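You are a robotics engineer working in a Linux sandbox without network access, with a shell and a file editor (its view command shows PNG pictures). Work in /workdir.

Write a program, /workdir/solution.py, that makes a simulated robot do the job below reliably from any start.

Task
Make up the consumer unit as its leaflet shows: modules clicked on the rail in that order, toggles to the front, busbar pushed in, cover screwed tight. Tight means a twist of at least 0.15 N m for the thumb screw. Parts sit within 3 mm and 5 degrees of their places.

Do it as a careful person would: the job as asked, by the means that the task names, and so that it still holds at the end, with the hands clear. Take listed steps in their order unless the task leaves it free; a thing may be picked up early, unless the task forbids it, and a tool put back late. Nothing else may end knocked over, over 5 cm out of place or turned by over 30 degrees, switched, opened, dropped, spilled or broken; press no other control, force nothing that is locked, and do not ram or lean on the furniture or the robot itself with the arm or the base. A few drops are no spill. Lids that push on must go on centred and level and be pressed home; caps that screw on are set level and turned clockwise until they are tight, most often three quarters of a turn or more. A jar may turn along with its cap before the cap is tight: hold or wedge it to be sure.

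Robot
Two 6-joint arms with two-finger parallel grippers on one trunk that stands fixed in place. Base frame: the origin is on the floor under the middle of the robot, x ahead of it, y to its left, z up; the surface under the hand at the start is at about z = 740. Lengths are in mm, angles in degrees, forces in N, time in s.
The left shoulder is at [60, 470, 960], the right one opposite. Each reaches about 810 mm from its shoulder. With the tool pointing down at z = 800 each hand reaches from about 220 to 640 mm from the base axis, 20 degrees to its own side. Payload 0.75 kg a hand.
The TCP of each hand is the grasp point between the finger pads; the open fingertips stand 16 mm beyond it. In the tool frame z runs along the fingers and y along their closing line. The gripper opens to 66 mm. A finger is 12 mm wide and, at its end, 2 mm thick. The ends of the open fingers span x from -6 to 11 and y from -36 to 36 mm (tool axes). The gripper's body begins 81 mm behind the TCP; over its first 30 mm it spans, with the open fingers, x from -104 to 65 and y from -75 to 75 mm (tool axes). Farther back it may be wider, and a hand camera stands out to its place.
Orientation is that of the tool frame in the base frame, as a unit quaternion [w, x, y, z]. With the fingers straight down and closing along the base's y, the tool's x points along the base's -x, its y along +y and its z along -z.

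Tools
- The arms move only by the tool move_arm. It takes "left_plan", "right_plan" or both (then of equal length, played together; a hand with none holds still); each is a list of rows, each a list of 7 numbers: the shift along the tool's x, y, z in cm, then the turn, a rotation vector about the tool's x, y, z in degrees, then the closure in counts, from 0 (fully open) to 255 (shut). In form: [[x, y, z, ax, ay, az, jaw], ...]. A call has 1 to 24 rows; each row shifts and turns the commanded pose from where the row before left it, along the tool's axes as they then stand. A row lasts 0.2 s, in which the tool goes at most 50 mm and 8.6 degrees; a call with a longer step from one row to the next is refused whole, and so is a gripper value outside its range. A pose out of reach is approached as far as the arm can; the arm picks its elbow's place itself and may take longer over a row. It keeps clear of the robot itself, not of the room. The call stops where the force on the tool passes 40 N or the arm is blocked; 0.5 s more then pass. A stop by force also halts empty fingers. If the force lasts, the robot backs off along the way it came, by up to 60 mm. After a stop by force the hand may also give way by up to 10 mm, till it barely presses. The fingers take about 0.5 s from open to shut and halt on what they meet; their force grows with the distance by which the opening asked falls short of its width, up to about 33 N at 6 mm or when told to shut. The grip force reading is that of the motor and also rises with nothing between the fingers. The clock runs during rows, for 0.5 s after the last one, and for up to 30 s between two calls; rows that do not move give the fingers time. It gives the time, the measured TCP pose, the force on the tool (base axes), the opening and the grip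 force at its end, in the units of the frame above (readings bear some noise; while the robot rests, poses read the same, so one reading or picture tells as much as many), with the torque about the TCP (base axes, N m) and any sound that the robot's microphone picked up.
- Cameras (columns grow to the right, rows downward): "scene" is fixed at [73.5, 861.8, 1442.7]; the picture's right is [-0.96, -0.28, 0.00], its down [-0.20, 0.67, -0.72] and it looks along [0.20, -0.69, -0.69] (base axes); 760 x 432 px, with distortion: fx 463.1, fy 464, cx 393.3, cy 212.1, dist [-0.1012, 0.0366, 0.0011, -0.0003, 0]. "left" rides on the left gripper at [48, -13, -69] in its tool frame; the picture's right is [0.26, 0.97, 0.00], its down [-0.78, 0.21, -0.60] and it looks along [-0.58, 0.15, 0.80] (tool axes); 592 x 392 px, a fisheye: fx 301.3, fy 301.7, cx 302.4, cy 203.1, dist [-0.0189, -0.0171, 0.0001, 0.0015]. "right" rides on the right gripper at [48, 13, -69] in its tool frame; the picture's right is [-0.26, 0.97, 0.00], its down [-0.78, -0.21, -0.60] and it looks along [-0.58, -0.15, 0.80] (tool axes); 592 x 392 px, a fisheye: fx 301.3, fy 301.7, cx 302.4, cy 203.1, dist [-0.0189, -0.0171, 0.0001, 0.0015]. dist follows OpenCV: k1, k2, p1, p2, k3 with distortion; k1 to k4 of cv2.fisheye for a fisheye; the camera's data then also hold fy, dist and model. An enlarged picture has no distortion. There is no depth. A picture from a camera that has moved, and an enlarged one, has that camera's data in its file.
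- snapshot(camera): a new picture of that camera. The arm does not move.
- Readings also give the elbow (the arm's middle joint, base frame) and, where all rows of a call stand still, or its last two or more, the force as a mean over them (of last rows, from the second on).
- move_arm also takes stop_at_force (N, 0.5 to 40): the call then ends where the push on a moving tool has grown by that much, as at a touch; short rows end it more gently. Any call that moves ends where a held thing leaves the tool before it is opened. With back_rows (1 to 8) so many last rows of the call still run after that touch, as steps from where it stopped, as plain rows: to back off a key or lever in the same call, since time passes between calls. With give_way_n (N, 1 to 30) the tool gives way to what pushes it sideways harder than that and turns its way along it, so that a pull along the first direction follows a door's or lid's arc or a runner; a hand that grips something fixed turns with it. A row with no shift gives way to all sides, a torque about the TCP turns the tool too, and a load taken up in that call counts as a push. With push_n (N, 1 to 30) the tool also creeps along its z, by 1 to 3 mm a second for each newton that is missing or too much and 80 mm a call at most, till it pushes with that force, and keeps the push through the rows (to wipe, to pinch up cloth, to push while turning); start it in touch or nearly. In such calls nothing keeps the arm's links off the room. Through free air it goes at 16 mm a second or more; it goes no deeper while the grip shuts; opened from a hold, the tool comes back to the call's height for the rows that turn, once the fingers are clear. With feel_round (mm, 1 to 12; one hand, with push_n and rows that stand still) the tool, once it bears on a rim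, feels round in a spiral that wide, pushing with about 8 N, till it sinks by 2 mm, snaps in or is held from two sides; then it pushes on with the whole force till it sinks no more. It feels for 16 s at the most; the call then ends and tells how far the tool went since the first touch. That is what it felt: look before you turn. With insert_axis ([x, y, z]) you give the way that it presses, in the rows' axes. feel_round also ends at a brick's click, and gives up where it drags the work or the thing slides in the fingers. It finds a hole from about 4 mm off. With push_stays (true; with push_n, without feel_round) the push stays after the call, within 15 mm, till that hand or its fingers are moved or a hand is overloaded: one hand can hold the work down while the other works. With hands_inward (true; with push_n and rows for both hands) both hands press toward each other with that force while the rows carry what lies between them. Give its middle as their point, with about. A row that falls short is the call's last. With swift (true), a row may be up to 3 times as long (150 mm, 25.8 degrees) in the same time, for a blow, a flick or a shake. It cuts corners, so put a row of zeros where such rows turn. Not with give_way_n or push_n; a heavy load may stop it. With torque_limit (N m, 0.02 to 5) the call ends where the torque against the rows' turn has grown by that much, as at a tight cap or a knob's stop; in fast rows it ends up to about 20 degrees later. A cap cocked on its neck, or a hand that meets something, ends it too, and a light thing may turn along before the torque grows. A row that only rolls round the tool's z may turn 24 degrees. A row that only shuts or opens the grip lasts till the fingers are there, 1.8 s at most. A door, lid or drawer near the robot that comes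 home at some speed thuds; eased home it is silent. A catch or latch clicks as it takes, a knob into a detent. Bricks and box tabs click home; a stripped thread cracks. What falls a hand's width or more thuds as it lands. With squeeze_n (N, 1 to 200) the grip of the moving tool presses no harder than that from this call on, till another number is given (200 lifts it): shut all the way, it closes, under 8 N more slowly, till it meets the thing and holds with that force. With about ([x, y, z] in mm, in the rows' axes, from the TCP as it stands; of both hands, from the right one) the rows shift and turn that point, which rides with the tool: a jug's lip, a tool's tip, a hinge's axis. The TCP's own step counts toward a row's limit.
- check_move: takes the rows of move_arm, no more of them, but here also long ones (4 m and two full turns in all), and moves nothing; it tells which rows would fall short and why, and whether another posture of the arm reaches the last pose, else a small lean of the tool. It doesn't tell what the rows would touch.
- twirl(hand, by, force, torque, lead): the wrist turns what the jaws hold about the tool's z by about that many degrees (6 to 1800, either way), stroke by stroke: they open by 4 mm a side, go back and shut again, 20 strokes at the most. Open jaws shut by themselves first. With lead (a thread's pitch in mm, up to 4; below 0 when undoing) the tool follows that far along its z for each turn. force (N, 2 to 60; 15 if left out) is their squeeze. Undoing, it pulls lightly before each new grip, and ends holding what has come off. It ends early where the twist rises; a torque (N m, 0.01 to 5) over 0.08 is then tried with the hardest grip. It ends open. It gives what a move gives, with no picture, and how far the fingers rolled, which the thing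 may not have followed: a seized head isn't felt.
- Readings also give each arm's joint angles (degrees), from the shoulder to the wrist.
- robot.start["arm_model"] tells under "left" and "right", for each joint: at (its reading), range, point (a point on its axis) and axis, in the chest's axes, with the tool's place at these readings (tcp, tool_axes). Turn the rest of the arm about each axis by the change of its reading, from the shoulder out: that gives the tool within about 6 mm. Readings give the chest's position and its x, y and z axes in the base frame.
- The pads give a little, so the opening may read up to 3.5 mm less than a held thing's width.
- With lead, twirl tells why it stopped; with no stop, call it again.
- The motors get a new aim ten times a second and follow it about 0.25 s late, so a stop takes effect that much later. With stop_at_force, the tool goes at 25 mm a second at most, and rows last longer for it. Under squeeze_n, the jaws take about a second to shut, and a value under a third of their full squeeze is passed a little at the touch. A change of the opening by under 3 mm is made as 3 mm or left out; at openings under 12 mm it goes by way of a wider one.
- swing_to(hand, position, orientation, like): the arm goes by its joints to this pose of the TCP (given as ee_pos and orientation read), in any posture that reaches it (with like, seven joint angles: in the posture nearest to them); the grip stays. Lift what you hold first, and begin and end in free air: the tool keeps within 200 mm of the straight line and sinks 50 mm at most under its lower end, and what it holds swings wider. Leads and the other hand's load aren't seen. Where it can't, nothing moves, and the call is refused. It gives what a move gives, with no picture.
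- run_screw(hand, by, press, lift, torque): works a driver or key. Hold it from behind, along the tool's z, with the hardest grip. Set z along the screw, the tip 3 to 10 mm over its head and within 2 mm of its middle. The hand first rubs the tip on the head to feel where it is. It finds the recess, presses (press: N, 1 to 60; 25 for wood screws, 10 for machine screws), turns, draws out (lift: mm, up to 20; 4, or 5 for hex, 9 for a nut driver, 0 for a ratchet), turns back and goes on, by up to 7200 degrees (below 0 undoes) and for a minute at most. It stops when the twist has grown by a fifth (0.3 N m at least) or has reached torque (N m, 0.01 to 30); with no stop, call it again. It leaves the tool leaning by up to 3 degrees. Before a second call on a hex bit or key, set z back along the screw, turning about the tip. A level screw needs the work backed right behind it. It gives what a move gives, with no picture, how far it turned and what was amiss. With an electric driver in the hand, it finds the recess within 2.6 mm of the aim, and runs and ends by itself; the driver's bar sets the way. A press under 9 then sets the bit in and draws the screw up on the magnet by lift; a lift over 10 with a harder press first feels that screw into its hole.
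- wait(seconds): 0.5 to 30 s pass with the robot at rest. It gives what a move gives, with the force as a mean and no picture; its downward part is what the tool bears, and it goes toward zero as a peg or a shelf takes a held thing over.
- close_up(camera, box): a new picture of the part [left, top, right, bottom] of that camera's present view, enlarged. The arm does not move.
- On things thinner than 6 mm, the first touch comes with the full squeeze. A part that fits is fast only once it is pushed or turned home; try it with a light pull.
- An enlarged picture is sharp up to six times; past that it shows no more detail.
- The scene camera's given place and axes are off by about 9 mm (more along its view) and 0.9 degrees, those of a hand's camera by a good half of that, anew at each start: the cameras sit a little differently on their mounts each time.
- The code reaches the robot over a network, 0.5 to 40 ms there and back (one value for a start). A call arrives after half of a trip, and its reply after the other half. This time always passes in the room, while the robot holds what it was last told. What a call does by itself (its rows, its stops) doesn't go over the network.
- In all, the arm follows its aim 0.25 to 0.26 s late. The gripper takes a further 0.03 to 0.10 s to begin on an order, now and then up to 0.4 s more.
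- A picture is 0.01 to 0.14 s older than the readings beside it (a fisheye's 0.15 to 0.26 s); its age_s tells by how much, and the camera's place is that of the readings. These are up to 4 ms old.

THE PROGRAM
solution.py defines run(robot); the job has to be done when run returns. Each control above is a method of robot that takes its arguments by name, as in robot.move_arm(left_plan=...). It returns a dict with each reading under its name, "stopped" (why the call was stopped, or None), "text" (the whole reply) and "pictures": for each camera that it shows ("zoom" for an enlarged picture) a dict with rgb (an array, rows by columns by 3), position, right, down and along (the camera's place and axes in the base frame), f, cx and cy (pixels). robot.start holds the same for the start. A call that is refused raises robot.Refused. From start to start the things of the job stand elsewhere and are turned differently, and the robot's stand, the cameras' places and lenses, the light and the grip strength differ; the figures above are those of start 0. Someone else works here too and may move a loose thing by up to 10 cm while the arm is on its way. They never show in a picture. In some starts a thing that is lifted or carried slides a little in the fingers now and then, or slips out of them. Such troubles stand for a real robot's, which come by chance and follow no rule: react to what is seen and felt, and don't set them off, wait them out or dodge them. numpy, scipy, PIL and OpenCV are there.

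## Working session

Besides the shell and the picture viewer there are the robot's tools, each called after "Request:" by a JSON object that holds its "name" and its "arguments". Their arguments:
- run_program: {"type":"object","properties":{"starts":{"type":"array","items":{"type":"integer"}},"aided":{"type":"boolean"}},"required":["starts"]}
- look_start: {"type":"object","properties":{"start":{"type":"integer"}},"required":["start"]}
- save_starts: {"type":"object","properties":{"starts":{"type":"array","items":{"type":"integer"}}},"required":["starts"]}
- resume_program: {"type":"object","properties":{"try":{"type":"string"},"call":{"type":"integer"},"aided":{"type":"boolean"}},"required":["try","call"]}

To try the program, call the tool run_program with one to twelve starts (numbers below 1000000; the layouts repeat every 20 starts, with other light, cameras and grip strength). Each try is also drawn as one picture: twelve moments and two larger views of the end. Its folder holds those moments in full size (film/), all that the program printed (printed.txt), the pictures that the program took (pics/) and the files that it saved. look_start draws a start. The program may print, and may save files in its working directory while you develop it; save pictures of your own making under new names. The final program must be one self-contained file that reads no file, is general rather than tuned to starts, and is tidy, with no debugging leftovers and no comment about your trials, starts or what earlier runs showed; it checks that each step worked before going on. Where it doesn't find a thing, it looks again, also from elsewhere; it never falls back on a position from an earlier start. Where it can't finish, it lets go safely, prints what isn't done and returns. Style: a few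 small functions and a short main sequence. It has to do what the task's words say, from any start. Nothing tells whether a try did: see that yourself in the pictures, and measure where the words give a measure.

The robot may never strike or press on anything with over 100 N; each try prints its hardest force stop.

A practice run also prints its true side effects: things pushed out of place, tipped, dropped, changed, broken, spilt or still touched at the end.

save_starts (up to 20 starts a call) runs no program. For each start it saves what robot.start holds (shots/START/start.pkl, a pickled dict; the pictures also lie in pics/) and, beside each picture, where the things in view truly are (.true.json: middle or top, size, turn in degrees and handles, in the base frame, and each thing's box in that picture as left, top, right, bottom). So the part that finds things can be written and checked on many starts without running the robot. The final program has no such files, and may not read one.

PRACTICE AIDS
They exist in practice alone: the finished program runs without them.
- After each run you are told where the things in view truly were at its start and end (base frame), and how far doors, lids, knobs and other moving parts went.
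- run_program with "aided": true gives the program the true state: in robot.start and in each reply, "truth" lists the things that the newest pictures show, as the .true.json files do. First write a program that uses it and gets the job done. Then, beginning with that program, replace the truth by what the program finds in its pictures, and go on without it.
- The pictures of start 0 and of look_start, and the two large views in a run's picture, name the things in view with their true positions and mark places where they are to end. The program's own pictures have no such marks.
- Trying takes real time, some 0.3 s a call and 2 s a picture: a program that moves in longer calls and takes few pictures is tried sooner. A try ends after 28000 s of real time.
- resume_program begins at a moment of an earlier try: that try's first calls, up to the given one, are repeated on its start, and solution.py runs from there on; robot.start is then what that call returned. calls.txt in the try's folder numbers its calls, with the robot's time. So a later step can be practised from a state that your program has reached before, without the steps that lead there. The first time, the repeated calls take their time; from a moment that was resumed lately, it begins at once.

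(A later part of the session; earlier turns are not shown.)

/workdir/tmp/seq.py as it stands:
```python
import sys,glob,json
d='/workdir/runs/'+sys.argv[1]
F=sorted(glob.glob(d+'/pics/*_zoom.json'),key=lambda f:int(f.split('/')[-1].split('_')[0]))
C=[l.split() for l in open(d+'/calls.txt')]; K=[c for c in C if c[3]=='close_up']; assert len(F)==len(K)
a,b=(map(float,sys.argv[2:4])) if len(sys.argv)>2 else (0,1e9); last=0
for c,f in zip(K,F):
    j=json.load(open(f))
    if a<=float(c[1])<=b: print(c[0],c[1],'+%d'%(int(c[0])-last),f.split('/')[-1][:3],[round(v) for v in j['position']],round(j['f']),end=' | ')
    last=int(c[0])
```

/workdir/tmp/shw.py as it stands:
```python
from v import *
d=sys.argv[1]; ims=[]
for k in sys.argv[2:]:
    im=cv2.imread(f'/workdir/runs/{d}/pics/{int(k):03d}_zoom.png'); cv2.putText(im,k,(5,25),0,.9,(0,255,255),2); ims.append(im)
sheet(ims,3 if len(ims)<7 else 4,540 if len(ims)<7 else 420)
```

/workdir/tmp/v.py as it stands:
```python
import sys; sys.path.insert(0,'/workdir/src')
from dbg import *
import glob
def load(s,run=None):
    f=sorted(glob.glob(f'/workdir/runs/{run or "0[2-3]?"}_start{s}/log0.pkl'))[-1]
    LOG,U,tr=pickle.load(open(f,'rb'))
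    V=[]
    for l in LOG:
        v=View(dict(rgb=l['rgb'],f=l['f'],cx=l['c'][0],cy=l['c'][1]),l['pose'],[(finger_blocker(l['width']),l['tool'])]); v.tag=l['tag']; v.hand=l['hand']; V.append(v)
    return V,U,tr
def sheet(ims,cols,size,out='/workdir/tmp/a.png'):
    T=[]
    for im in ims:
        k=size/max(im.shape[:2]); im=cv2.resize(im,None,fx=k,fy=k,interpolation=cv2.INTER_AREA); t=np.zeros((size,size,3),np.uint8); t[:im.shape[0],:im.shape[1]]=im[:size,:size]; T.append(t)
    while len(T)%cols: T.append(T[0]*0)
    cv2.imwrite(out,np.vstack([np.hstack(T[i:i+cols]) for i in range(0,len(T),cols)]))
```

```bash
cd /workdir/tmp; python3 seq.py 047_start129 820 1000; echo; echo; python3 seq.py 047_start134 1040 1400; cat rep.py; cat ../src/exp.py ../src/dbg.py
```

```text
461 821.9 +3 508 [422, -202, 1095] 364 | 463 824.0 +2 510 [348, -49, 1142] 364 | 465 826.0 +2 512 [457, -59, 1118] 364 | 475 853.2 +10 523 [426, -188, 1137] 364 | 477 855.6 +2 525 [377, -75, 1086] 364 | 479 858.0 +2 527 [462, -81, 1078] 364 | 482 864.3 +3 530 [352, 577, 1136] 364 | 484 867.5 +2 532 [415, 432, 1139] 364 | 486 870.0 +2 534 [434, 295, 1110] 364 | 488 872.2 +2 536 [430, 204, 1097] 364 | 490 874.1 +2 538 [356, 147, 1122] 364 | 500 902.5 +10 549 [433, 562, 1090] 364 | 502 904.9 +2 551 [475, 445, 1080] 364 | 504 907.1 +2 553 [430, 316, 1151] 364 | 506 909.3 +2 555 [449, 180, 1082] 364 | 508 911.2 +2 557 [362, 76, 1108] 364 | 511 919.4 +3 560 [460, -171, 1100] 364 | 513 921.7 +2 562 [344, -91, 1123] 364 | 515 923.9 +2 564 [418, -59, 1078] 364 | 525 949.9 +10 575 [403, -147, 1109] 364 | 527 952.1 +2 577 [340, -64, 1130] 364 | 529 953.8 +2 579 [430, -79, 1141] 364 | 532 960.1 +3 582 [378, 588, 1081] 364 | 534 962.9 +2 584 [445, 459, 1132] 364 | 536 964.9 +2 586 [418, 356, 1149] 364 | 538 967.0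 +2 588 [443, 271, 1141] 364 | 540 970.0 +2 590 [310, 136, 1100] 364 | 

595 1041.5 +9 644 [256, 253, 949] 309 | 596 1042.1 +1 645 [256, 253, 949] 766 | 598 1050.4 +2 648 [534, 68, 943] 787 | 604 1060.1 +6 654 [386, 402, 1128] 364 | 606 1061.9 +2 656 [418, 359, 1102] 364 | 608 1063.9 +2 658 [408, 230, 1113] 364 | 610 1066.0 +2 660 [437, 116, 1105] 364 | 613 1073.3 +3 663 [448, -262, 1098] 364 | 615 1075.1 +2 665 [431, -194, 1086] 364 | 617 1076.9 +2 667 [429, -115, 1088] 364 | 619 1078.6 +2 669 [383, -47, 1088] 364 | 622 1107.2 +3 673 [256, 256, 944] 309 | 623 1107.8 +1 674 [256, 256, 944] 776 | 629 1113.3 +6 680 [260, 251, 949] 309 | 630 1114.0 +1 681 [260, 251, 949] 769 | 636 1121.2 +6 687 [376, 498, 1067] 364 | 638 1123.4 +2 689 [410, 370, 1107] 364 | 640 1125.3 +2 691 [441, 253, 1116] 364 | 642 1127.9 +2 693 [418, 153, 1084] 364 | 645 1134.6 +3 696 [443, -238, 1088] 364 | 647 1136.8 +2 698 [362, -135, 1100] 364 | 649 1138.7 +2 700 [432, -164, 1089] 364 | 651 1140.7 +2 702 [303, -103, 1097] 364 | 654 1151.4 +3 705 [251, 254, 944] 309 | 655 1151.5 +1 706 [251, 254, 944] 767 | 661 1157.1 +6 712 [258, 253, 949] 309 | 662 1157.7 +1 713 [258, 253, 949] 770 | 668 1165.2 +6 719 [372, 509, 1082] 364 | 670 1167.5 +2 722 [412, 326, 1129] 364 | 672 1169.5 +2 724 [405, 203, 1076] 364 | 674 1171.7 +2 726 [400, 107, 1078] 364 | 677 1178.2 +3 729 [357, -287, 1080] 364 | 679 1180.1 +2 731 [339, -188, 1099] 364 | 681 1182.5 +2 733 [431, -143, 1123] 364 | 683 1184.5 +2 735 [376, -45, 1083] 364 | 686 1195.5 +3 738 [254, 255, 941] 309 | 687 1196.2 +1 739 [254, 255, 941] 774 | 693 1201.8 +6 745 [258, 251, 948] 309 | 694 1202.5 +1 746 [258, 252, 948] 769 | 700 1210.0 +6 752 [368, 494, 1089] 364 | 702 1211.9 +2 754 [430, 420, 1066] 364 | 704 1215.1 +2 756 [440, 223, 1112] 364 | 706 1216.8 +2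 758 [442, 160, 1093] 364 | 709 1223.8 +3 761 [460, -258, 1122] 364 | 711 1225.9 +2 763 [352, -150, 1092] 364 | 713 1227.7 +2 765 [419, -156, 1127] 364 | 715 1230.0 +2 768 [370, -31, 1079] 364 | 718 1246.2 +3 771 [252, 257, 940] 309 | 719 1246.3 +1 772 [252, 257, 940] 791 | 722 1258.3 +3 775 [555, -83, 927] 782 | 724 1263.2 +2 777 [559, -39, 871] 900 | 730 1270.5 +6 783 [554, -39, 954] 901 | 741 1298.9 +11 795 [212, -87, 865] 775 | 743 1302.2 +2 797 [291, -94, 811] 831 | from lean import *
import copy
def rebuilt(b,run,k):
    p=f'/workdir/runs/{run}/pics/{k:03d}_zoom'; j=json.load(open(p+'.json')); j['rgb']=cv2.imread(p+'.png')[:,:,::-1]
    C=camera_pose(j); hand=j.get('camera') or j.get('of')
    best=None
    for a in b.arms:
        T=C@inv(a.read_mount); q=a.chain.postures(T)
        if hand in('left','right') and a.hand!=hand or np.isnan(q).any(): continue
        q=a.chain.solve(T,q); c=norm(T[:2,3]-a.chain.points[0,:2])
        if best is None or c<best[0]: best=c,a,q
    _,a,q=best; P=a.pose_at(q); v=View(j,P@a.mount,[(finger_blocker(66),P)]); v.hand=a.hand; return v
def ids(run,a,z):
    return [int(f.split('/')[-1][:3]) for f in sorted(glob.glob(f'/workdir/runs/{run}/pics/*_zoom.json')) if a<=int(f.split('/')[-1].split('_')[0])<=z]
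if __name__=='__main__':
    print({k:v for k,v in json.load(open('/workdir/runs/043_start119/pics/310_zoom.json')).items()})
    import dbg; dbg.log=print
    b=refresh(restore(R(),'/workdir/runs/045_start119/ck_7.pkl'))
    y=[t for t in b.loose if t.name=='yellow'][0]; bl=[t for t in b.loose if t.name=='blank'][0]
    y.pose=shift(395,-63,748)@turn(z=-89.5); bl.pose=shift(395,-18,748)@turn(z=-89.5)
    for t in b.unit,*b.loose: t.lost=True
    V=[]
    for i,(a,z) in enumerate([(310,325),(328,343),(346,363)]):
        V+=[rebuilt(b,'043_start119',k) for k in ids('043_start119',a,z)]
        print('round',i,[v.hand[0] for v in V])
        b.search([[v for v in V if v.hand==h] for h in('left','right')],i==2)
        print('missing',[t.name for t in b.missing()])
        if not b.missing(): break
from dbg import *
from job import *
ORDER=[n for n,x in MODULES]
def new(robot): return Bench(robot,[cover(),*map(module,ORDER),busbar(),screw(),screw()])
def refresh(b):
    for t in b.loose:
        n=busbar() if t.name=='busbar' else cover() if t.name=='cover' else screw() if t.name=='screw' else module(t.name)
        t.__dict__.update({k:v for k,v in n.__dict__.items() if k not in('pose','lost','let_go_at')}); t.__dict__.setdefault('let_go_at',None)
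    b.__dict__.setdefault('shunned',[]); b.__dict__.setdefault('rail',-.8); b.__dict__.setdefault('screws',{}); b.__dict__.setdefault('posts',{})
    for a in b.arms: a.__dict__.setdefault('sightings',[0]*5)
    return b
def work(robot,ck=None,last=99,leaf=False,cap=1900):
    """runs the job from the start or from a checkpoint file (named by the steps done)"""
    robot=Proxy(robot); robot.cap=robot.start['t']+cap; first=int(ck.split('_')[-1][:-4]) if ck else 0
    b=refresh(restore(robot,'/workdir/runs/'+ck)) if ck else new(robot)
    try:
        for i,(what,*step) in list(enumerate(plan_of_work()))[first:last]:
            log('STEP',i,what); attempt(b,*step); checkpoint(robot,str(i+1),b)
            if KEPT: pickle.dump((KEPT,b.unit.pose,robot.start.get('truth')),open(f'log{i}.pkl','wb')); KEPT.clear()
        log('DONE',b.working.reply['t'],'cpu',time.process_time())
    except Trouble as e:
        print('NOT DONE',what,e); log('FAILED',what)
    except Cap:
        print('CAP',what); log('CAP',what); return
    finally:
        if KEPT: pickle.dump((KEPT,b.unit.pose,robot.start.get('truth')),open('log99.pkl','wb'))
    if last==99: clear_away(b)
def fresh(robot,no,done,last=99,cap=900):
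    """resumes a try that has no checkpoints: calibrates anew, with so many modules on the rail"""
    robot=Proxy(robot); robot.cap=robot.start['t']+cap; now=robot.start
    robot.start=pickle.load(open(f'/workdir/shots/{no}/start.pkl','rb'))
    b=new(robot)
    for a in b.arms:
        a.call('wait',seconds=0.5); a.lead=np.zeros(6)
    for a in b.arms: a.go(a.raised(a.pose,960))
    for n,x in MODULES[:done]:
        b.fitted([t for t in b.loose if t.name==n][0],shift(x,RAIL_Y,SEAT_Z))
    steps=list(enumerate(plan_of_work()))
    try:
        for i,(what,*step) in steps[:1]+steps[1+done:last]:
            log('STEP',i,what); attempt(b,*step); checkpoint(robot,str(max(i,done)+1),b)
            if KEPT: pickle.dump((KEPT,b.unit.pose,getattr(robot,'truth',None)),open(f'log{i}.pkl','wb')); KEPT.clear()
        log('DONE',b.working.reply['t'],'cpu',time.process_time())
    except Trouble as e:
        print('NOT DONE',what,e); log('FAILED',what)
    except Cap:
        print('CAP',what); log('CAP',what)
    finally:
        checkpoint(robot,'end',b)
        if KEPT: pickle.dump((KEPT,b.unit.pose,getattr(robot,'truth',None)),open('log99.pkl','wb'))
def clumsy(robot,cap=900):
    """practice only: opens the fingers now and then while a module is carried, and keeps the searches' data"""
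    import dbg
    seed=int(abs(robot.start['left_ee_pos'][0]*10+robot.start['right_ee_pos'][1]*1000)); rng=np.random.default_rng(seed); first=[0,1,2,3][rng.integers(4)]
    follow,search,dropped,cases=Arm.follow,Bench.search,[],[0]; S={}
    def follow2(a,joints,force=None):
        b=S.get('b')
        if b and a.load and a.jaw==255 and force is None and len(joints)>=6 and a.load not in dropped and 13-len(b.loose)>=first:
            rise=a.pose_at(joints[-1])[:3,3]-a.pose[:3,3]
            kind,p=('carry',.5) if norm(rise[:2])>40 else ('lift',.22) if rise[2]>60 else ('lower',.8) if rise[2]<-40 else ('',0)
            if rng.random()<p:
                k=int(len(joints)*rng.uniform(*{'carry':(.35,1),'lift':(.4,1),'lower':(.1,.6)}[kind])); dropped.append(a.load)
                follow(a,joints[:max(k,2)]); log('DROP',kind,a.load.name,a.hand,'at',pv(inv(b.unit.pose)@a.pose@a.grasp),'t',a.reply['t'])
                a.grip(a.span+8); a.grip(0); a.robot.seen.clear(); raise Trouble('let go on purpose')
        follow(a,joints,force)
    def search2(b,groups,everywhere):
        S['b']=b
        if dropped:
            cases[0]+=1; G=[[dict(pose=v.pose,rgb=v.rgb,f=v.f,c=v.centre,blockers=v.blockers) for v in g] for g in groups]
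            with open(f'case{cases[0]:02d}.pkl','wb') as f: Pk(f).dump((b,G,everywhere,b.left.robot.seen))
        t=time.process_time(); search(b,groups,everywhere); log('SEARCH',cases[0],[len(g) for g in groups],'missing',[t.name for t in b.missing()],'cpu %.0f'%(time.process_time()-t))
    Arm.follow,Bench.search=follow2,search2
    work(robot,cap=cap)
"""development hooks: logging of moves and overlays of fits"""
import pickle,time,os,sys,json
import vis,arm
from arm import *
np.set_printoptions(precision=2,suppress=True,linewidth=220)
N=[0]; cv2.setNumThreads(0)
def draw(view,items,others=(),scale=1):
    im=np.ascontiguousarray((255*(view.rgb[:,:,::-1]/255.)**.8).astype(np.uint8))
    for shape,T in items:
        m=edge_marks(view,shape,T,[o for o in list(items)+list(others) if o[1] is not T],3)
        if not len(m[0]): continue
        w=edge_rows(view,T,m,0.9)[:,1]
        for p,ww in zip(view.project(apply(T,m[0])),w): cv2.circle(im,(int(round(p[0]*16)),int(round(p[1]*16))),16,(0,255,0) if ww>.4 else (255,0,255),-1,cv2.LINE_AA,4)
    return im
def show(view,items,tag='',others=()):
    N[0]+=1; os.makedirs('ov',exist_ok=True)
    cv2.imwrite(f'ov/{N[0]:03d}_{tag}.jpg',draw(view,items,others),[1,88]); return N[0]
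def truth(robot,name,k=0):
    t=[t for t in robot.start['truth'] if t['name']==name][k]
    return shift(*t['centre'][:2],t['foot_top_z'][0])@turn(z=t['yaw'])
def pv(T): return np.r_[T[:3,3],rotvec(T@turn(z=-yaw_of(T)))[:2],yaw_of(T)]
class Cap(Exception): pass
class Proxy:
    """counts calls, logs replies"""
    def __init__(s,robot,n=0): s.r=robot; s.n=n; s.cap=1e9; s.seen=[]; s.start=robot.start; s.Refused=robot.Refused; s.f=open('calls.log','w'); s.g=open('truth.log','w')
    def __getattr__(s,name):
        def f(**kw):
            t=time.time(); r=getattr(s.r,name)(**kw); s.n+=1
            if name=='close_up' and r.get('truth'): s.truth=r['truth']; s.seen.append(r['truth']); print(json.dumps([s.n,N[0],r['truth']]),file=s.g,flush=True)
            if name not in('close_up','snapshot','check_move'):
                h=kw.get('hand') or ('left' if 'left_plan' in kw else 'right' if 'right_plan' in kw else 'left')
                extra={k:v for k,v in r.items() if not k.startswith(('left','right','chest','stopped in','stops so')) and k not in('t','text','pictures','truth') and v}
                opts={k:(len(v) if k.endswith('plan') else v) for k,v in kw.items()}
                print(s.n,r['t'],name,opts,r[h+'_ee_pos'],'F',r[h+'_wrist_force'],'M',r[h+'_ft_torque'],'w',r[h+'_grip_width'],r[h+'_grip_force'],extra or '',file=s.f,flush=True)
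                if r['t']>s.cap: s.cap=1e9; raise Cap()
            return r
        return f
LOGF=[]
def log(*a):
    if not LOGF: LOGF.append(open('dev.log','w'))
    print(*a,file=LOGF[0],flush=True)
class Pk(pickle.Pickler):
    def persistent_id(s,o): return 'robot' if isinstance(o,Proxy) else None
def checkpoint(robot,name,state):
    with open(f'ck_{name}.pkl','wb') as f: pickle.dump((robot.n,N[0]),f); Pk(f).dump(state)
    log('CHECKPOINT',name,'call',robot.n)
def restore(robot,path):
    class U(pickle.Unpickler):
        def persistent_load(s,p): return robot
    with open(path,'rb') as f:
        robot.n,N[0]=pickle.load(f); return U(f).load()
def pic(path):
    import json
    j=json.load(open(path+'.json')); j['rgb']=cv2.imread(path+'.png')[:,:,::-1]
    return View(j,camera_pose(j))
def parfit(views,make,par,names,Ts,spread,rounds=3,step=.4):
    """coordinate search on shape parameters; one pose per view"""
    par=dict(par)
    def sc(p):
        sh=make(**p); out=[fit([(v,sh)],T,spread,(5,3)) for v,T in zip(views,Ts)]
        return np.mean([o[1] for o in out]),[o[0] for o in out]
    best,Ts=sc(par)
    for r in range(rounds):
        for n in names:
            for d in (step,-step,3*step,-3*step):
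                while True:
                    p=dict(par); p[n]+=d; s,T2=sc(p)
                    if s>best+1e-4: best,par,Ts=s,p,T2
                    else: break
        step/=2
    return par,best,Ts
KEPT=[]
def keep(tag,a,v):
    KEPT.append(dict(tag=tag,hand=a.hand,pose=v.pose,tool=a.pose,width=a.width,rgb=v.rgb,f=v.f,c=v.centre)); return len(KEPT)
```

```bash
cd /workdir/tmp; python3 seq.py 047_start129 660 822; echo; python3 shw.py 047_start129 584 586 588 551 553 534; cp a.png a1.png; python3 shw.py 047_start134 667 669 700 731 768 775 777 783 795 797 648 645; cp a.png a2.png; sed -n 596,604p ../runs/047_start134/calls.txt
```

```text
373 677.6 +9 416 [488, 432, 925] 507 | 375 679.3 +2 418 [489, 430, 905] 482 | 380 685.7 +5 423 [490, 430, 977] 373 | 383 692.4 +3 427 [417, 141, 982] 309 | 385 695.2 +2 429 [420, 140, 921] 309 | 388 701.6 +3 432 [419, 146, 906] 309 | 397 719.8 +9 441 [242, -38, 921] 517 | 399 721.2 +2 443 [242, -38, 901] 524 | 405 728.4 +6 450 [241, -40, 980] 427 | 407 732.3 +2 452 [415, 121, 990] 309 | 409 737.8 +2 454 [418, 120, 928] 309 | 412 744.1 +3 457 [418, 126, 916] 309 | 425 770.6 +13 471 [503, 372, 924] 562 | 427 773.4 +2 473 [509, 332, 868] 471 | 440 789.5 +13 486 [390, 262, 1140] 364 | 442 791.3 +2 488 [429, 333, 1127] 364 | 444 793.2 +2 490 [444, 222, 1100] 364 | 450 806.1 +6 496 [476, 553, 1119] 364 | 452 808.2 +2 498 [453, 376, 1133] 364 | 454 810.2 +2 501 [437, 321, 1156] 364 | 456 813.0 +2 503 [424, 215, 1102] 364 | 458 815.1 +2 505 [373, 157, 1087] 364 | 461 821.9 +3 508 [422, -202, 1095] 364 | 
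596 1042.1 s close_up
597 1050.4 s move_arm
598 1050.4 s close_up
599 1053.2 s move_arm
600 1054.2 s move_arm
601 1055.3 s move_arm
602 1056.6 s move_arm
603 1060.1 s move_arm
604 1060.1 s close_up
```

View /workdir/tmp/a1.png

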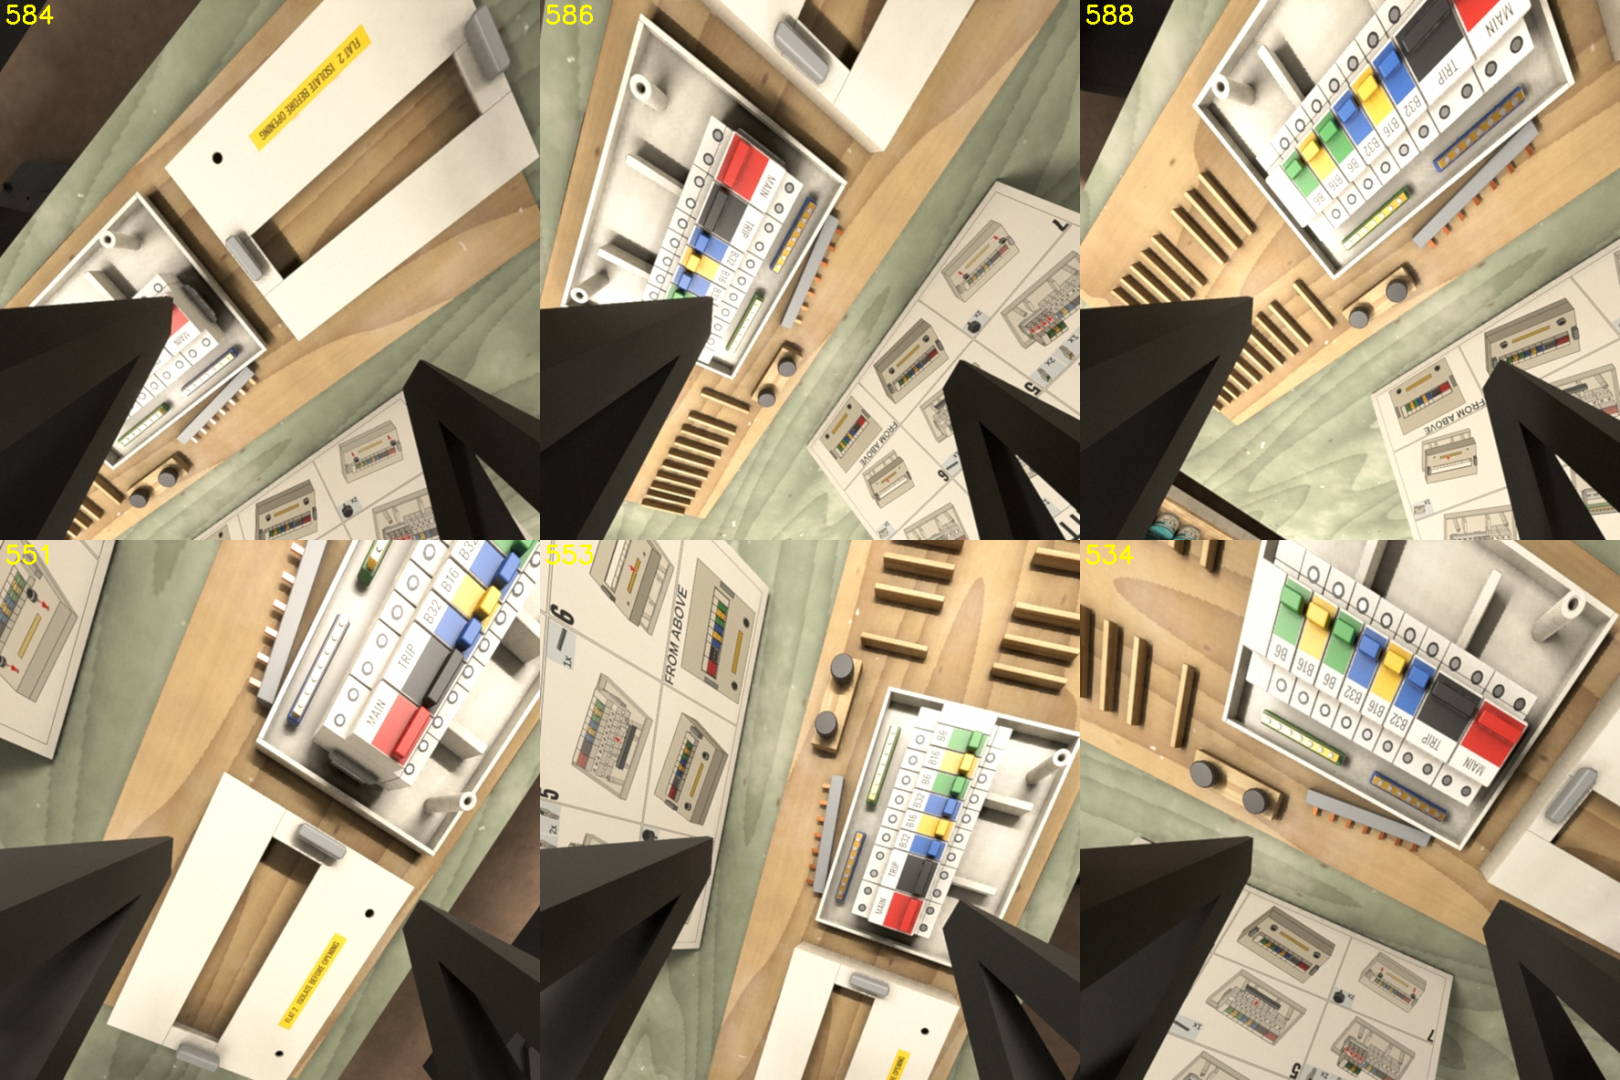

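View /workdir/tmp/a2.png

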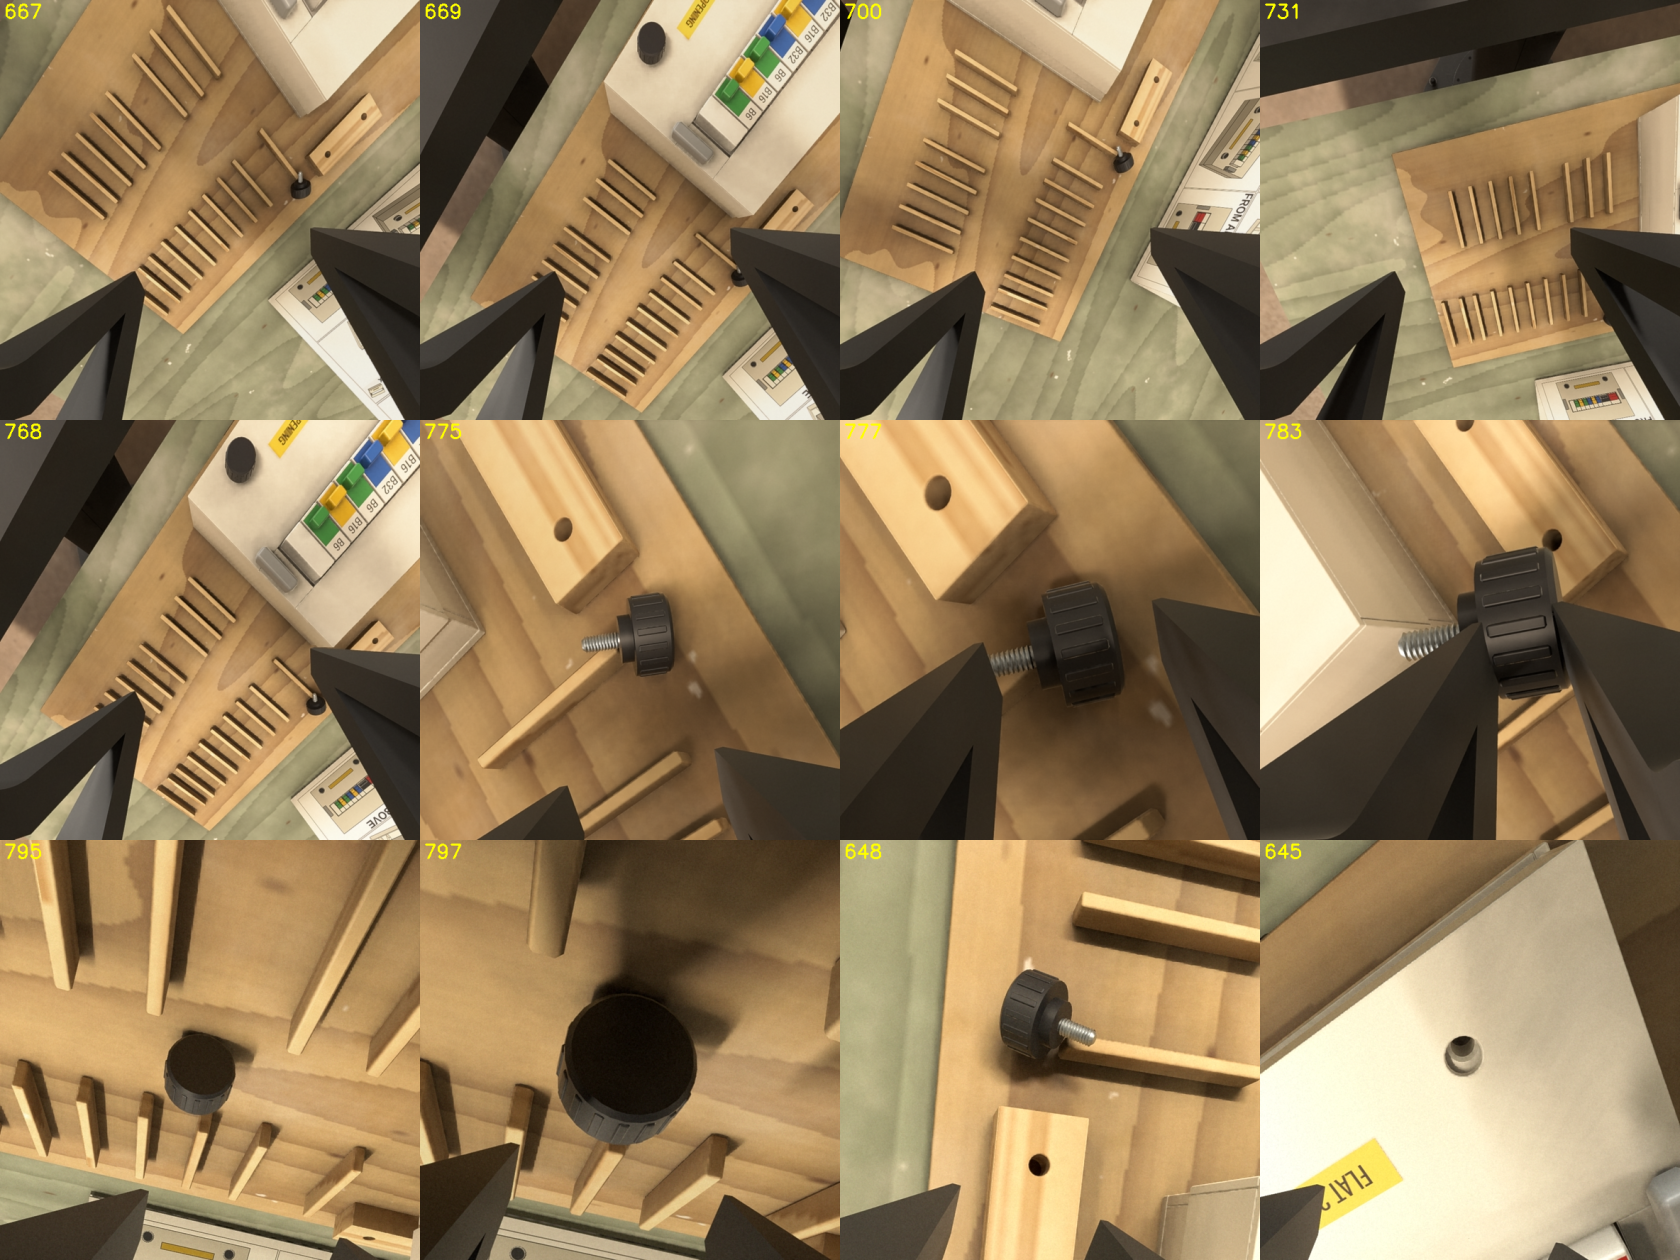

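```bash
cd /workdir; cat src/arm.py; ls runs/046_start2*/ck_* | tr '\n' ' '; cat tmp/sub.py
```

```text
from parts import *


# ---------------------------------------------------------------- the arms

class Trouble(Exception):
    """A step that did not work."""


class Chain:
    """The six turning joints of an arm, from the robot's arm model."""
    JOINTS = [0, 1, 3, 4, 5, 6]
    LOW, HIGH = np.array([[-120, -60, 22, -120, 8, -171], [120, 66, 170, 120, 122, 171]])
    CRANK = 11.24           # degrees by which the upper arm is cranked at the elbow

    def __init__(self, start, hand):
        model = start['arm_model'][hand]
        chest = shift(*start['chest position'])
        chest[:3, :3] = np.transpose(start['chest axes'])
        self.home = np.array(model['at'])[self.JOINTS]
        self.points = apply(chest, np.array(model['point'])[self.JOINTS])
        self.axes = unit_vector(np.array(model['axis'])[self.JOINTS] @ chest[:3, :3].T)
        tool = shift(*model['tcp'])
        tool[:3, :3] = Rotation.from_matrix(np.transpose(model['tool_axes'])).as_matrix()
        self.tool = chest @ tool

    def forward(self, q):
        """The tool's pose, and its gap per degree of each joint."""
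        T, points, axes = np.eye(4), [], []
        for point, axis, angle in zip(self.points, self.axes, q - self.home):
            points.append(apply(T, point))
            axes.append(T[:3, :3] @ axis)
            step = turn(*(axis * angle))
            step[:3, 3] = point - step[:3, :3] @ point
            T = T @ step
        T = T @ self.tool
        return T, np.c_[np.radians(np.cross(axes, T[:3, 3] - np.array(points))), axes].T

    def solve(self, T, q):
        """Joint angles near q that put the tool at T, or None."""
        q, scale = np.array(q, float), np.array([1, 1, 1, 3, 3, 3])
        for _ in range(25):
            at, J = self.forward(q)
            miss, J = gap(at, T) * scale, J * scale[:, None]
            if norm(miss) < 0.01:
                return q
            step = np.linalg.solve(J.T @ J + 1e-3 * np.eye(6), J.T @ miss)
            q += step * min(1, 35 / np.abs(step).max())
        return None

    def postures(self, T):
        """The elbow-up joint angles for a stack of tool poses; NaN where there are none in range."""
        shoulder, elbow, wrist = self.points[[1, 2, 4]]
        upper, fore = norm(elbow - shoulder), norm(wrist - elbow)
        w = T[..., :3, 3] - norm(self.tool[:3, 3] - wrist) * T[..., :3, 2] - shoulder
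        bearing = np.arctan2(w[..., 1], w[..., 0])
        bend = np.arccos(np.clip(((w ** 2).sum(-1) - upper ** 2 - fore ** 2) / (2 * upper * fore), -1, 1))
        lean = np.arccos(w[..., 2] / norm(w, axis=-1)) - np.arctan2(fore * np.sin(bend), upper + fore * np.cos(bend))
        M = Rotation.from_euler('yz', np.c_[np.ravel(lean + bend), np.ravel(bearing)]).inv().as_matrix()
        M = M.reshape(*bend.shape, 3, 3) @ T[..., :3, :3]
        hand = self.axes[0, 2]
        q = np.degrees(np.stack([hand * bearing, lean, bend, hand * np.arctan2(M[..., 1, 2], M[..., 0, 2]),
                                 np.arccos(M[..., 2, 2].clip(-1, 1)), hand * np.arctan2(M[..., 2, 1], -M[..., 2, 0])], -1))
        q += [0, -self.CRANK, self.CRANK, 0, 0, 0]
        return np.where(((q > self.LOW) & (q < self.HIGH)).all(-1, keepdims=True), q, np.nan)


class Arm:
    """One arm with its hand and camera. Poses are true ones, as far as calibration tells."""
    PLAY = np.array([0.05, 0.08, 0.1, 0.05, 0.06, 0.05])      # degrees by which a link trails its motor
    STIFFNESS = np.array([2.5, 3.2, 8.8, 1.0, 2.4, 0.2])      # N m per degree

    def __init__(self, robot, hand):
        self.robot, self.hand = robot, hand
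        self.chain = Chain(robot.start, hand)
        self.q, self.lead, self.side = self.chain.home.copy(), np.zeros(6), np.zeros(6)
        self.offset, self.flange = np.zeros(6), np.eye(4)
        self.sightings = []                      # of the unit, for calibration: the joints, and its pose in the tool's frame
        self.read_mount = inv(self.chain.tool) @ camera_pose(robot.start['pictures'][hand])
        self.mount = self.read_mount
        self.jaw, self.reply, self.sounds = 0, robot.start, ''
        self.load, self.grasp = None, None       # the thing held, and its pose in the tool's frame
        self.span, self.opening = 0, 66          # its width, and an opening that lets go of it

    def reading(self, name):
        return self.reply[f'{self.hand}_{name}']

    @property
    def width(self):
        return self.reading('grip_width')

    @property
    def clicked(self):
        """Whether more latches have been heard to take than to let go."""
        return self.sounds.count('snap') > self.sounds.count('pop')

    @property
    def pose(self):
        return self.pose_at(self.q - self.PLAY * self.side)

    def pose_at(self, q):
        return self.chain.forward(q + self.offset)[0] @ self.flange

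    def postures(self, T):
        return self.chain.postures(T @ inv(self.flange)) - self.offset

    def joints_for(self, T, near=None):
        q = self.postures(T) if near is None else near
        q = None if np.isnan(q[0]) else self.chain.solve(T @ inv(self.flange), q + self.offset)
        return None if q is None else q - self.offset

    def call(self, tool, **arguments):
        """Runs one of the robot's tools and notes where the joints have got to."""
        self.reply = getattr(self.robot, tool)(**arguments)
        self.sounds += self.reply.get('heard') or ''
        T, (w, *v) = shift(*self.reading('ee_pos')), self.reading('orientation')
        T[:3, :3] = Rotation.from_quat([*v, w]).as_matrix()
        before, self.q = self.q, self.chain.solve(T, np.array(self.reading('joint angles'))[Chain.JOINTS])
        self.side = np.clip(self.side + (self.q - before) / self.PLAY, -1, 1)
        self.lead = self.lead - (self.q - before)

    def command(self, joints):
        """Commands a run of joint angles as rows of move_arm."""
        rows, at = [], self.chain.forward(self.q + self.lead)[0]
        for q in joints:
            goal = self.chain.forward(q)[0]
            step = gap(at, goal)
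            for left in range(int(max(norm(step[:3]) / 48, norm(step[3:]) / 8.3)) + 1, 0, -1):
                then = nudge(at, gap(at, goal) / left)
                rows.append([*map(float, (inv(at) @ then)[:3, 3] / 10), *map(float, rotvec(inv(at) @ then)), self.jaw])
                at = then
        self.lead = joints[-1] - self.q
        for first in range(0, len(rows), 24):
            self.call('move_arm', **{self.hand + '_plan': rows[first:first + 24]})
            if self.reply['stopped']:
                self.lead = np.zeros(6)
                raise Trouble(f'the {self.hand} arm was stopped: {self.reply["stopped"]}')

    def band(self, q):
        """The least and the most by which a command can lead a joint that friction still holds."""
        reach = norm(self.chain.forward(q)[0][:2, 3] - self.chain.points[0, :2])
        friction = np.array([0.06, 0.25 + 0.0017 * reach, 0.22, 0.06, 0.06, 0.06])
        sag = np.array([0, 0.6 - 0.003 * reach, 0, 0, 0, 0])
        return sag - friction, sag + friction

    def strain(self, q, force):
        """The degrees by which each command has to lead for the tool to press with the force."""
        return np.asarray(force) @ self.chain.forward(q)[1][:3] / np.radians(1000) / self.STIFFNESS

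    def press(self, T, force):
        """Presses with a force on what holds the tool at or near T."""
        q = self.joints_for(T, self.q)
        aim, (low, high) = q + self.strain(q, force), self.band(q)
        self.command(np.linspace(self.q + self.lead, aim + np.where(aim > self.q, high, low), 4)[[1, 2, 3, 3]])

    def let_up(self):
        """Stops bearing on what the tool touches."""
        self.command([self.q + np.mean(self.band(self.q), 0)] * 2)

    def follow(self, joints, force=None):
        """Takes the links through a run of joint angles, leading each joint by its friction and by the force
        with which the tool is to bear on something. Through free air, it learns from what the joints fall short."""
        at, aim, way, commands, before = self.q - self.PLAY * self.side, self.q + self.lead, np.zeros(6), [], self.q
        strain = 0 if force is None else self.strain(joints[-1], force)
        for q in *joints, joints[-1]:
            low, high = self.band(q) + q + strain + np.outer([-1, 1], self.PLAY)
            step = np.sign(q - at) * (np.abs(q - at) > 0.04)
            aim = np.select([step > 0, step < 0], [high, low], np.clip(aim, low, high))
            at, way = np.where(step, q, at), np.where(step, step, way)
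            commands.append(aim)
        self.command(commands)
        if force is None:
            low, high = self.band(self.q)
            moved = (way != 0) & (np.abs(self.q - before) > 0.04)
            self.lead = np.clip(self.lead + 0.55 * moved * (np.where(way > 0, high, low) - self.lead), low, high)

    def raised(self, T, floor):
        """T, lifted if need be so that the hand and its load are above the floor, and drawn in if that is out of reach."""
        points = hand_points(66) if self.load is None else np.r_[hand_points(66), apply(self.grasp, self.load.corners)]
        inward = unit_vector((self.chain.points[0] - T[:3, 3])[:2])
        poses = np.array([shift(*inward * d, max(0, floor - apply(T, points)[:, 2].min())) @ T for d in range(0, 40, 4)])
        return poses[np.isfinite(self.postures(poses)[:, 0]).argmax()]

    def withdrawn(self, T, floor):
        """T, drawn up along the fingers' flats till the hand is above the floor."""
        return drawn_up(T, (self.raised(T, floor) - T)[2, 3])

    def route(self, poses, step, floor):
        """Joint angles along straight lines through the poses, eased at both ends of each and slowed where the arm is stretched.
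        All but the first and the last line keep above the floor. A load turns about its middle, clear of the robot's stand."""
        q, at, joints = self.q, self.pose, []
        for i, T in enumerate(poses):
            if i < len(poses) - 1 and norm(gap(at, T)) < 0.5:
                continue
            goal = self.joints_for(T)
            if goal is None:
                raise Trouble(f'a place is out of the {self.hand} arm\'s reach')
            start, turns = q, np.abs(goal - q).max() * (norm(gap(at, T)[3:]) > 8)
            n = int(max(norm(T[:3, 3] - at[:3, 3]) / step, turns / 6.5)) + 1
            n += min(n - 1, 2)
            pace = np.cumsum(np.minimum(np.minimum(np.arange(1, n + 1), np.arange(n, 0, -1)), 3.0))
            for share in pace / pace[-1]:
                then = nudge(at, gap(at, T) * share)
                if turns:
                    then[:3, :3] = self.pose_at(start + (goal - start) * share)[:3, :3]
                if turns and self.load:
                    hub = apply(self.grasp, self.load.middle)
                    then[:3, 3] += apply(at, hub) * (1 - share) + apply(T, hub) * share - apply(then, hub)
                    then[0, 3] += np.clip(STAND_X + 15 - apply(then @ self.grasp, self.load.corners)[:, 0].min(), 0, 250 * share * (1 - share))
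                before, q = q, self.joints_for(self.raised(then, floor) if 0 < i < len(poses) - 1 else then, q)
                if q is None:
                    raise Trouble(f'the way is out of the {self.hand} arm\'s reach')
                joints += list(np.linspace(before, q, int(10 * abs(q[2] / before[2] - 1)) + 2)[1:])
            at = T
        return joints

    def go(self, *poses, step=35, floor=0, force=None):
        self.follow(self.route(poses, step, floor), force)

    def travel(self, T, floor):
        """Goes up, across above the floor, and down to T."""
        self.go(self.raised(self.pose, floor), self.raised(T, floor), T, floor=floor)

    def settle(self, T, within=0.6, tries=4):
        """Corrects the pose till the tool is that near to T."""
        for _ in range(tries):
            if norm(gap(self.pose, T) * [1, 1, 0.5, 1, 1, 0.7]) < within:
                break
            self.go(T)

    def grip(self, width, at_once=True):
        """Sets the opening, now or with the next move; 0 shuts the fingers on what is between them."""
        self.jaw = int(np.interp(width, [0, 21.9, 42.9, 65.9], [255, 170, 90, 0]))
        if at_once:
            self.command([self.q + self.lead] * 3)

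    def roll(self, degrees, **options):
        """Turns the last joint alone, clockwise as seen along the fingers. Gives the twist at the end."""
        n = int(abs(degrees) / 24) + 1
        rows = [[0, 0, 0, 0, 0, float(degrees) / n, self.jaw]] * n + [[0, 0, 0, 0, 0, 0, self.jaw]] * 2
        self.lead[5] += degrees * (self.chain.axes[5] @ self.chain.tool[:3, 2])
        self.call('move_arm', **{self.hand + '_plan': rows}, **options)
        if self.reply['stopped']:
            self.lead = np.zeros(6)
        return -self.pose[:3, 2] @ self.reading('ft_torque')

    def picture(self, box):
        reply = self.robot.close_up(camera=self.hand, box=box)
        self.sounds += reply.get('heard') or ''
        pic = reply['pictures']['zoom']
        self.q = self.chain.solve(camera_pose(pic) @ inv(self.read_mount), self.q)
        return View(pic, self.pose @ self.mount, [(finger_blocker(self.width), self.pose)])

    def look(self, points, margin=15):
        """A picture of the part of the camera's view that holds the points."""
        P = apply(inv(self.pose @ self.mount), points)
        r = np.hypot(P[:, :1], P[:, 1:2]) + 1e-6
        uv = np.clip(P[:, :2] / r * np.arctan2(r, P[:, 2:]) * 300 + [302, 203], [70, 0], [530, 392])
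        low, high = uv.min(0) - margin, uv.max(0) + margin
        half = np.maximum(high - low, 0.8 * (high - low).max().clip(220)) / 2
        middle = np.clip((low + high) / 2, half, [592, 392] - half)
        return self.picture([int(v) for v in np.clip([*(middle - half), *(middle + half)], 0, [592, 392] * 2)])


def drawn_up(T, height):
    """The tool's pose after a rise that keeps the fingers' flats in their planes."""
    way = [0, 0, 1] - T[2, 1] * T[:3, 1]
    return shift(*way / max(way[2], 0.3) * height) @ T


def camera_pose(pic):
    T = shift(*pic['position'])
    T[:3, :3] = Rotation.from_matrix(np.c_[pic['right'], pic['down'], pic['along']]).as_matrix()
    return T
runs/046_start200/ck_1.pkl runs/046_start200/ck_2.pkl runs/046_start200/ck_3.pkl runs/046_start200/ck_4.pkl runs/046_start200/ck_5.pkl runs/046_start201/ck_1.pkl runs/046_start201/ck_2.pkl runs/046_start201/ck_3.pkl runs/046_start201/ck_4.pkl runs/046_start201/ck_5.pkl runs/046_start203/ck_1.pkl runs/046_start203/ck_2.pkl runs/046_start203/ck_3.pkl runs/046_start203/ck_4.pkl runs/046_start203/ck_5.pkl runs/046_start204/ck_1.pkl runs/046_start204/ck_2.pkl runs/046_start204/ck_3.pkl runs/046_start206/ck_1.pkl runs/046_start206/ck_2.pkl runs/046_start206/ck_3.pkl runs/046_start206/ck_4.pkl runs/046_start206/ck_5.pkl runs/046_start206/ck_6.pkl runs/046_start209/ck_1.pkl runs/046_start209/ck_2.pkl runs/046_start209/ck_3.pkl runs/046_start212/ck_1.pkl runs/046_start212/ck_2.pkl runs/046_start212/ck_3.pkl runs/046_start212/ck_4.pkl runs/046_start214/ck_1.pkl runs/046_start214/ck_2.pkl runs/046_start214/ck_3.pkl runs/046_start214/ck_4.pkl runs/046_start215/ck_1.pkl runs/046_start215/ck_2.pkl runs/046_start215/ck_3.pkl runs/046_start215/ck_4.pkl runs/046_start215/ck_5.pkl runs/046_start215/ck_6.pkl runs/046_start215/ck_7.pkl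 runs/046_start216/ck_1.pkl runs/046_start216/ck_2.pkl runs/046_start216/ck_3.pkl runs/046_start216/ck_4.pkl runs/046_start216/ck_5.pkl runs/046_start216/ck_6.pkl runs/046_start216/ck_7.pkl runs/046_start218/ck_1.pkl runs/046_start218/ck_2.pkl runs/046_start218/ck_3.pkl runs/046_start218/ck_4.pkl runs/046_start218/ck_5.pkl runs/046_start218/ck_6.pkl runs/046_start219/ck_1.pkl runs/046_start219/ck_2.pkl runs/046_start219/ck_3.pkl runs/046_start219/ck_4.pkl runs/046_start219/ck_5.pkl runs/046_start219/ck_6.pkl runs/046_start219/ck_7.pkl runs/046_start219/ck_8.pkl def sub(f,a,b):
    f='/workdir/src/'+f; s=open(f).read(); assert s.count(a)==1,(f,a,s.count(a)); open(f,'w').write(s.replace(a,b))
```

```bash
cd /workdir; cat src/geo.py; sed -n '/^def rested/,/^def /p;/^def overlap/,/^def /p' src/detect.py; cat tmp/smoke.py
```

```text
from collections import defaultdict, namedtuple
from functools import lru_cache, partial
from itertools import islice, product

import cv2
import numpy as np
from numpy.linalg import norm
from scipy.optimize import least_squares
from scipy.spatial.transform import Rotation


# ---------------------------------------------------------------- rigid motions

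def turn(x=0.0, y=0.0, z=0.0):
    """The 4x4 pose of a rotation vector in degrees."""
    T = np.eye(4)
    T[:3, :3] = cv2.Rodrigues(np.radians([x, y, z]).astype(float))[0]
    return T


def shift(x=0.0, y=0.0, z=0.0):
    T = np.eye(4)
    T[:3, 3] = x, y, z
    return T


def inv(T):
    out = np.eye(4)
    out[:3, :3] = T[:3, :3].T
    out[:3, 3] = -T[:3, :3].T @ T[:3, 3]
    return out


def apply(T, points):
    """The points as moved by a pose, or by each of a stack of poses."""
    moved = np.asarray(points, float) @ np.swapaxes(T[..., :3, :3], -1, -2)
    return moved + (T[:3, 3] if T.ndim == 2 else T[..., None, :3, 3])


def rotvec(T):
    return np.degrees(Rotation.from_matrix(T[:3, :3]).as_rotvec())


def gap(A, B):
    """Shift (mm) and turn (degrees) that lead from pose A to pose B, in the outer axes."""
    return np.r_[B[:3, 3] - A[:3, 3], rotvec(B @ inv(A))]


def nudge(T, step):
    """The pose that lies at the given gap from T."""
    out = turn(*step[3:]) @ T
    out[:3, 3] = T[:3, 3] + step[:3]
    return out


def yaw_of(T):
    return np.degrees(np.arctan2(T[1, 0], T[0, 0]))


def levelled(T, z):
    return shift(*T[:2, 3], z) @ turn(z=yaw_of(T))


def box_corners(low, high):
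    return np.array(list(product(*zip(low, high))), float)


def unit_vector(v):
    return v / np.linalg.norm(v, axis=-1, keepdims=True)


def swing(a, b):
    """The shortest turn that takes one unit vector to another."""
    axis = np.cross(a, b)
    return turn(*np.degrees(axis / (norm(axis) + 1e-12) * np.arctan2(norm(axis), np.dot(a, b))))


def down(place, yaw, tilt=0.0, roll=0.0):
    """The tool pointing down, its camera looking toward yaw; tilt swings the fingers that way."""
    return shift(*place) @ turn(z=yaw) @ turn(y=180 - tilt) @ turn(x=roll)
def overlap(thing, T, other):
    """The share of the thing at T that would be in the room that the other one takes."""
    P = apply(inv(other.pose) @ T, thing.core)
    return ((P > other.corners[0] - 2) & (P < other.corners[-1] + 2)).all(1).mean()


def rested(thing, T, board):
def rested(thing, T, board):
    """The pose with the thing set level if it nearly is, and set on the board or the table if it nearly is."""
    def ground(P):
        return board.pose[2, 3] - BOARD_HEIGHT * (np.abs(apply(inv(board.pose), P)) > board.corners[-1] + 3)[..., :2].any(-1)

    middle, P = shift(*apply(T, thing.middle)), apply(T, thing.shape.P)
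    height = (P[:, 2] - ground(P)).min()
    for rest in *thing.rests, *thing.stands:
        up = (T @ inv(rest))[:3, 2]
        if up[2] > np.cos(np.radians(20 if thing.name == 'screw' else 5)):
            T = middle @ swing(up, [0, 0, 1]) @ inv(middle) @ T
            height = (T @ inv(rest))[2, 3] - ground(middle[:3, 3])
    return shift(z=-height * (height < 8)) @ T
"""runs the whole job on a kinematic fake robot, with perception mocked: catches python errors"""
from d4 import *
import job,bench as BB
class Fake:
    class Refused(Exception): pass
    def __init__(s,start,rng): s.start=start; s.t=0; s.rng=rng; s.st={}; s.seat=None
    def attach(s,b):
        s.b=b
        for a in b.arms: s.st[a.hand]=dict(cmd=a.chain.tool.copy(),q=a.chain.home.copy(),w=66.,a=a)
    def reply(s,heard=None):
        r={'t':s.t,'stopped':None,'heard':heard}
        for h,st in s.st.items():
            T=st['cmd']; q=st['a'].chain.solve(T,st['q']); assert q is not None; st['q']=q
            x,y,z,w=Rotation.from_matrix(T[:3,:3]).as_quat()
            r.update({h+'_ee_pos':T[:3,3].tolist(),h+'_orientation':[w,x,y,z],h+'_joint angles':np.insert(q,2,0).tolist(),h+'_grip_width':st['w'],h+'_grip_force':0,h+'_wrist_force':[0,0,0],h+'_ft_torque':[0,0,s.rng.choice([.03,.3],p=[.5,.5])]})
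        return r
    def move_arm(s,left_plan=None,right_plan=None,push_n=None,insert_axis=None,**kw):
        h='left' if left_plan else 'right'; rows=left_plan or right_plan; st=s.st[h]; assert 1<=len(rows)<=24
        for r in rows:
            assert norm(r[:3])<=5 and (norm(r[3:6])<=8.6 or (norm(r[:5])==0 and abs(r[5])<=24)),r
            st['cmd']=st['cmd']@shift(*np.array(r[:3])*10)@turn(*r[3:6]); st['q']=st['a'].chain.solve(st['cmd'],st['q'])
            st['w']=s.span if r[6]==255 else float(np.interp(r[6],[0,90,170,255],[65.9,42.9,21.9,0]))
        s.t+=.2*len(rows)+.5
        if s.rng.random()<.003: r=s.reply(); r['stopped']='fake'; return r
        return s.reply('snap' if s.rng.random()<.05 else None)
    def close_up(s,camera,box):
        assert 0<=box[0]<box[2]<=592 and 0<=box[1]<box[3]<=392,box
        st=s.st[camera]; T=st['cmd']@st['a'].read_mount
        return {'pictures':{'zoom':dict(rgb=np.zeros((8,8,3),np.uint8),position=T[:3,3],right=T[:3,0],down=T[:3,1],along=T[:3,2],f=1,cx=1,cy=1)}}
for nm in sys.argv[1:]:
    b,tr,C=setup(nm,24); rng=np.random.default_rng(1); F=Fake(b.left.robot.start,rng); F.attach(b)
    for a in b.arms: a.robot=F; a.reply=F.reply(); a.band=lambda q:(np.zeros(6),np.zeros(6)); a.strain=lambda q,f:np.zeros(6)
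    b.working=b.left
    def track(view,thing,T,*a):
        if rng.random()<.02: return T,.3
        if thing.name=='screw' and any(thing is t for t in b.screws.values()): return T@shift(z=-3),.9
        return T@shift(*rng.normal(size=2)*.3),.9
    BB.track=track; dbg.show=lambda *a:0
    def survey(s):
        for t in s.unit,*s.loose: t.lost=False
    Bench.survey=survey
    if not hasattr(job,'take0'): job.take0=job.take; job.init0=Seat.__init__
    def take(b,a,th,g): F.span=g.span; job.take0(b,a,th,g)
    job.take=take
    def init(s,*a): job.init0(s,*a); F.seat=s
    Seat.__init__=init
    t=time.time()
    for what,*step in plan_of_work()[1:]:
        log('STEP',what)
        try: attempt(b,*step)
        except Trouble as e: print('FAILED',what,e); break
    clear_away(b); print(nm,'sim',F.t,'real',time.time()-t)
```

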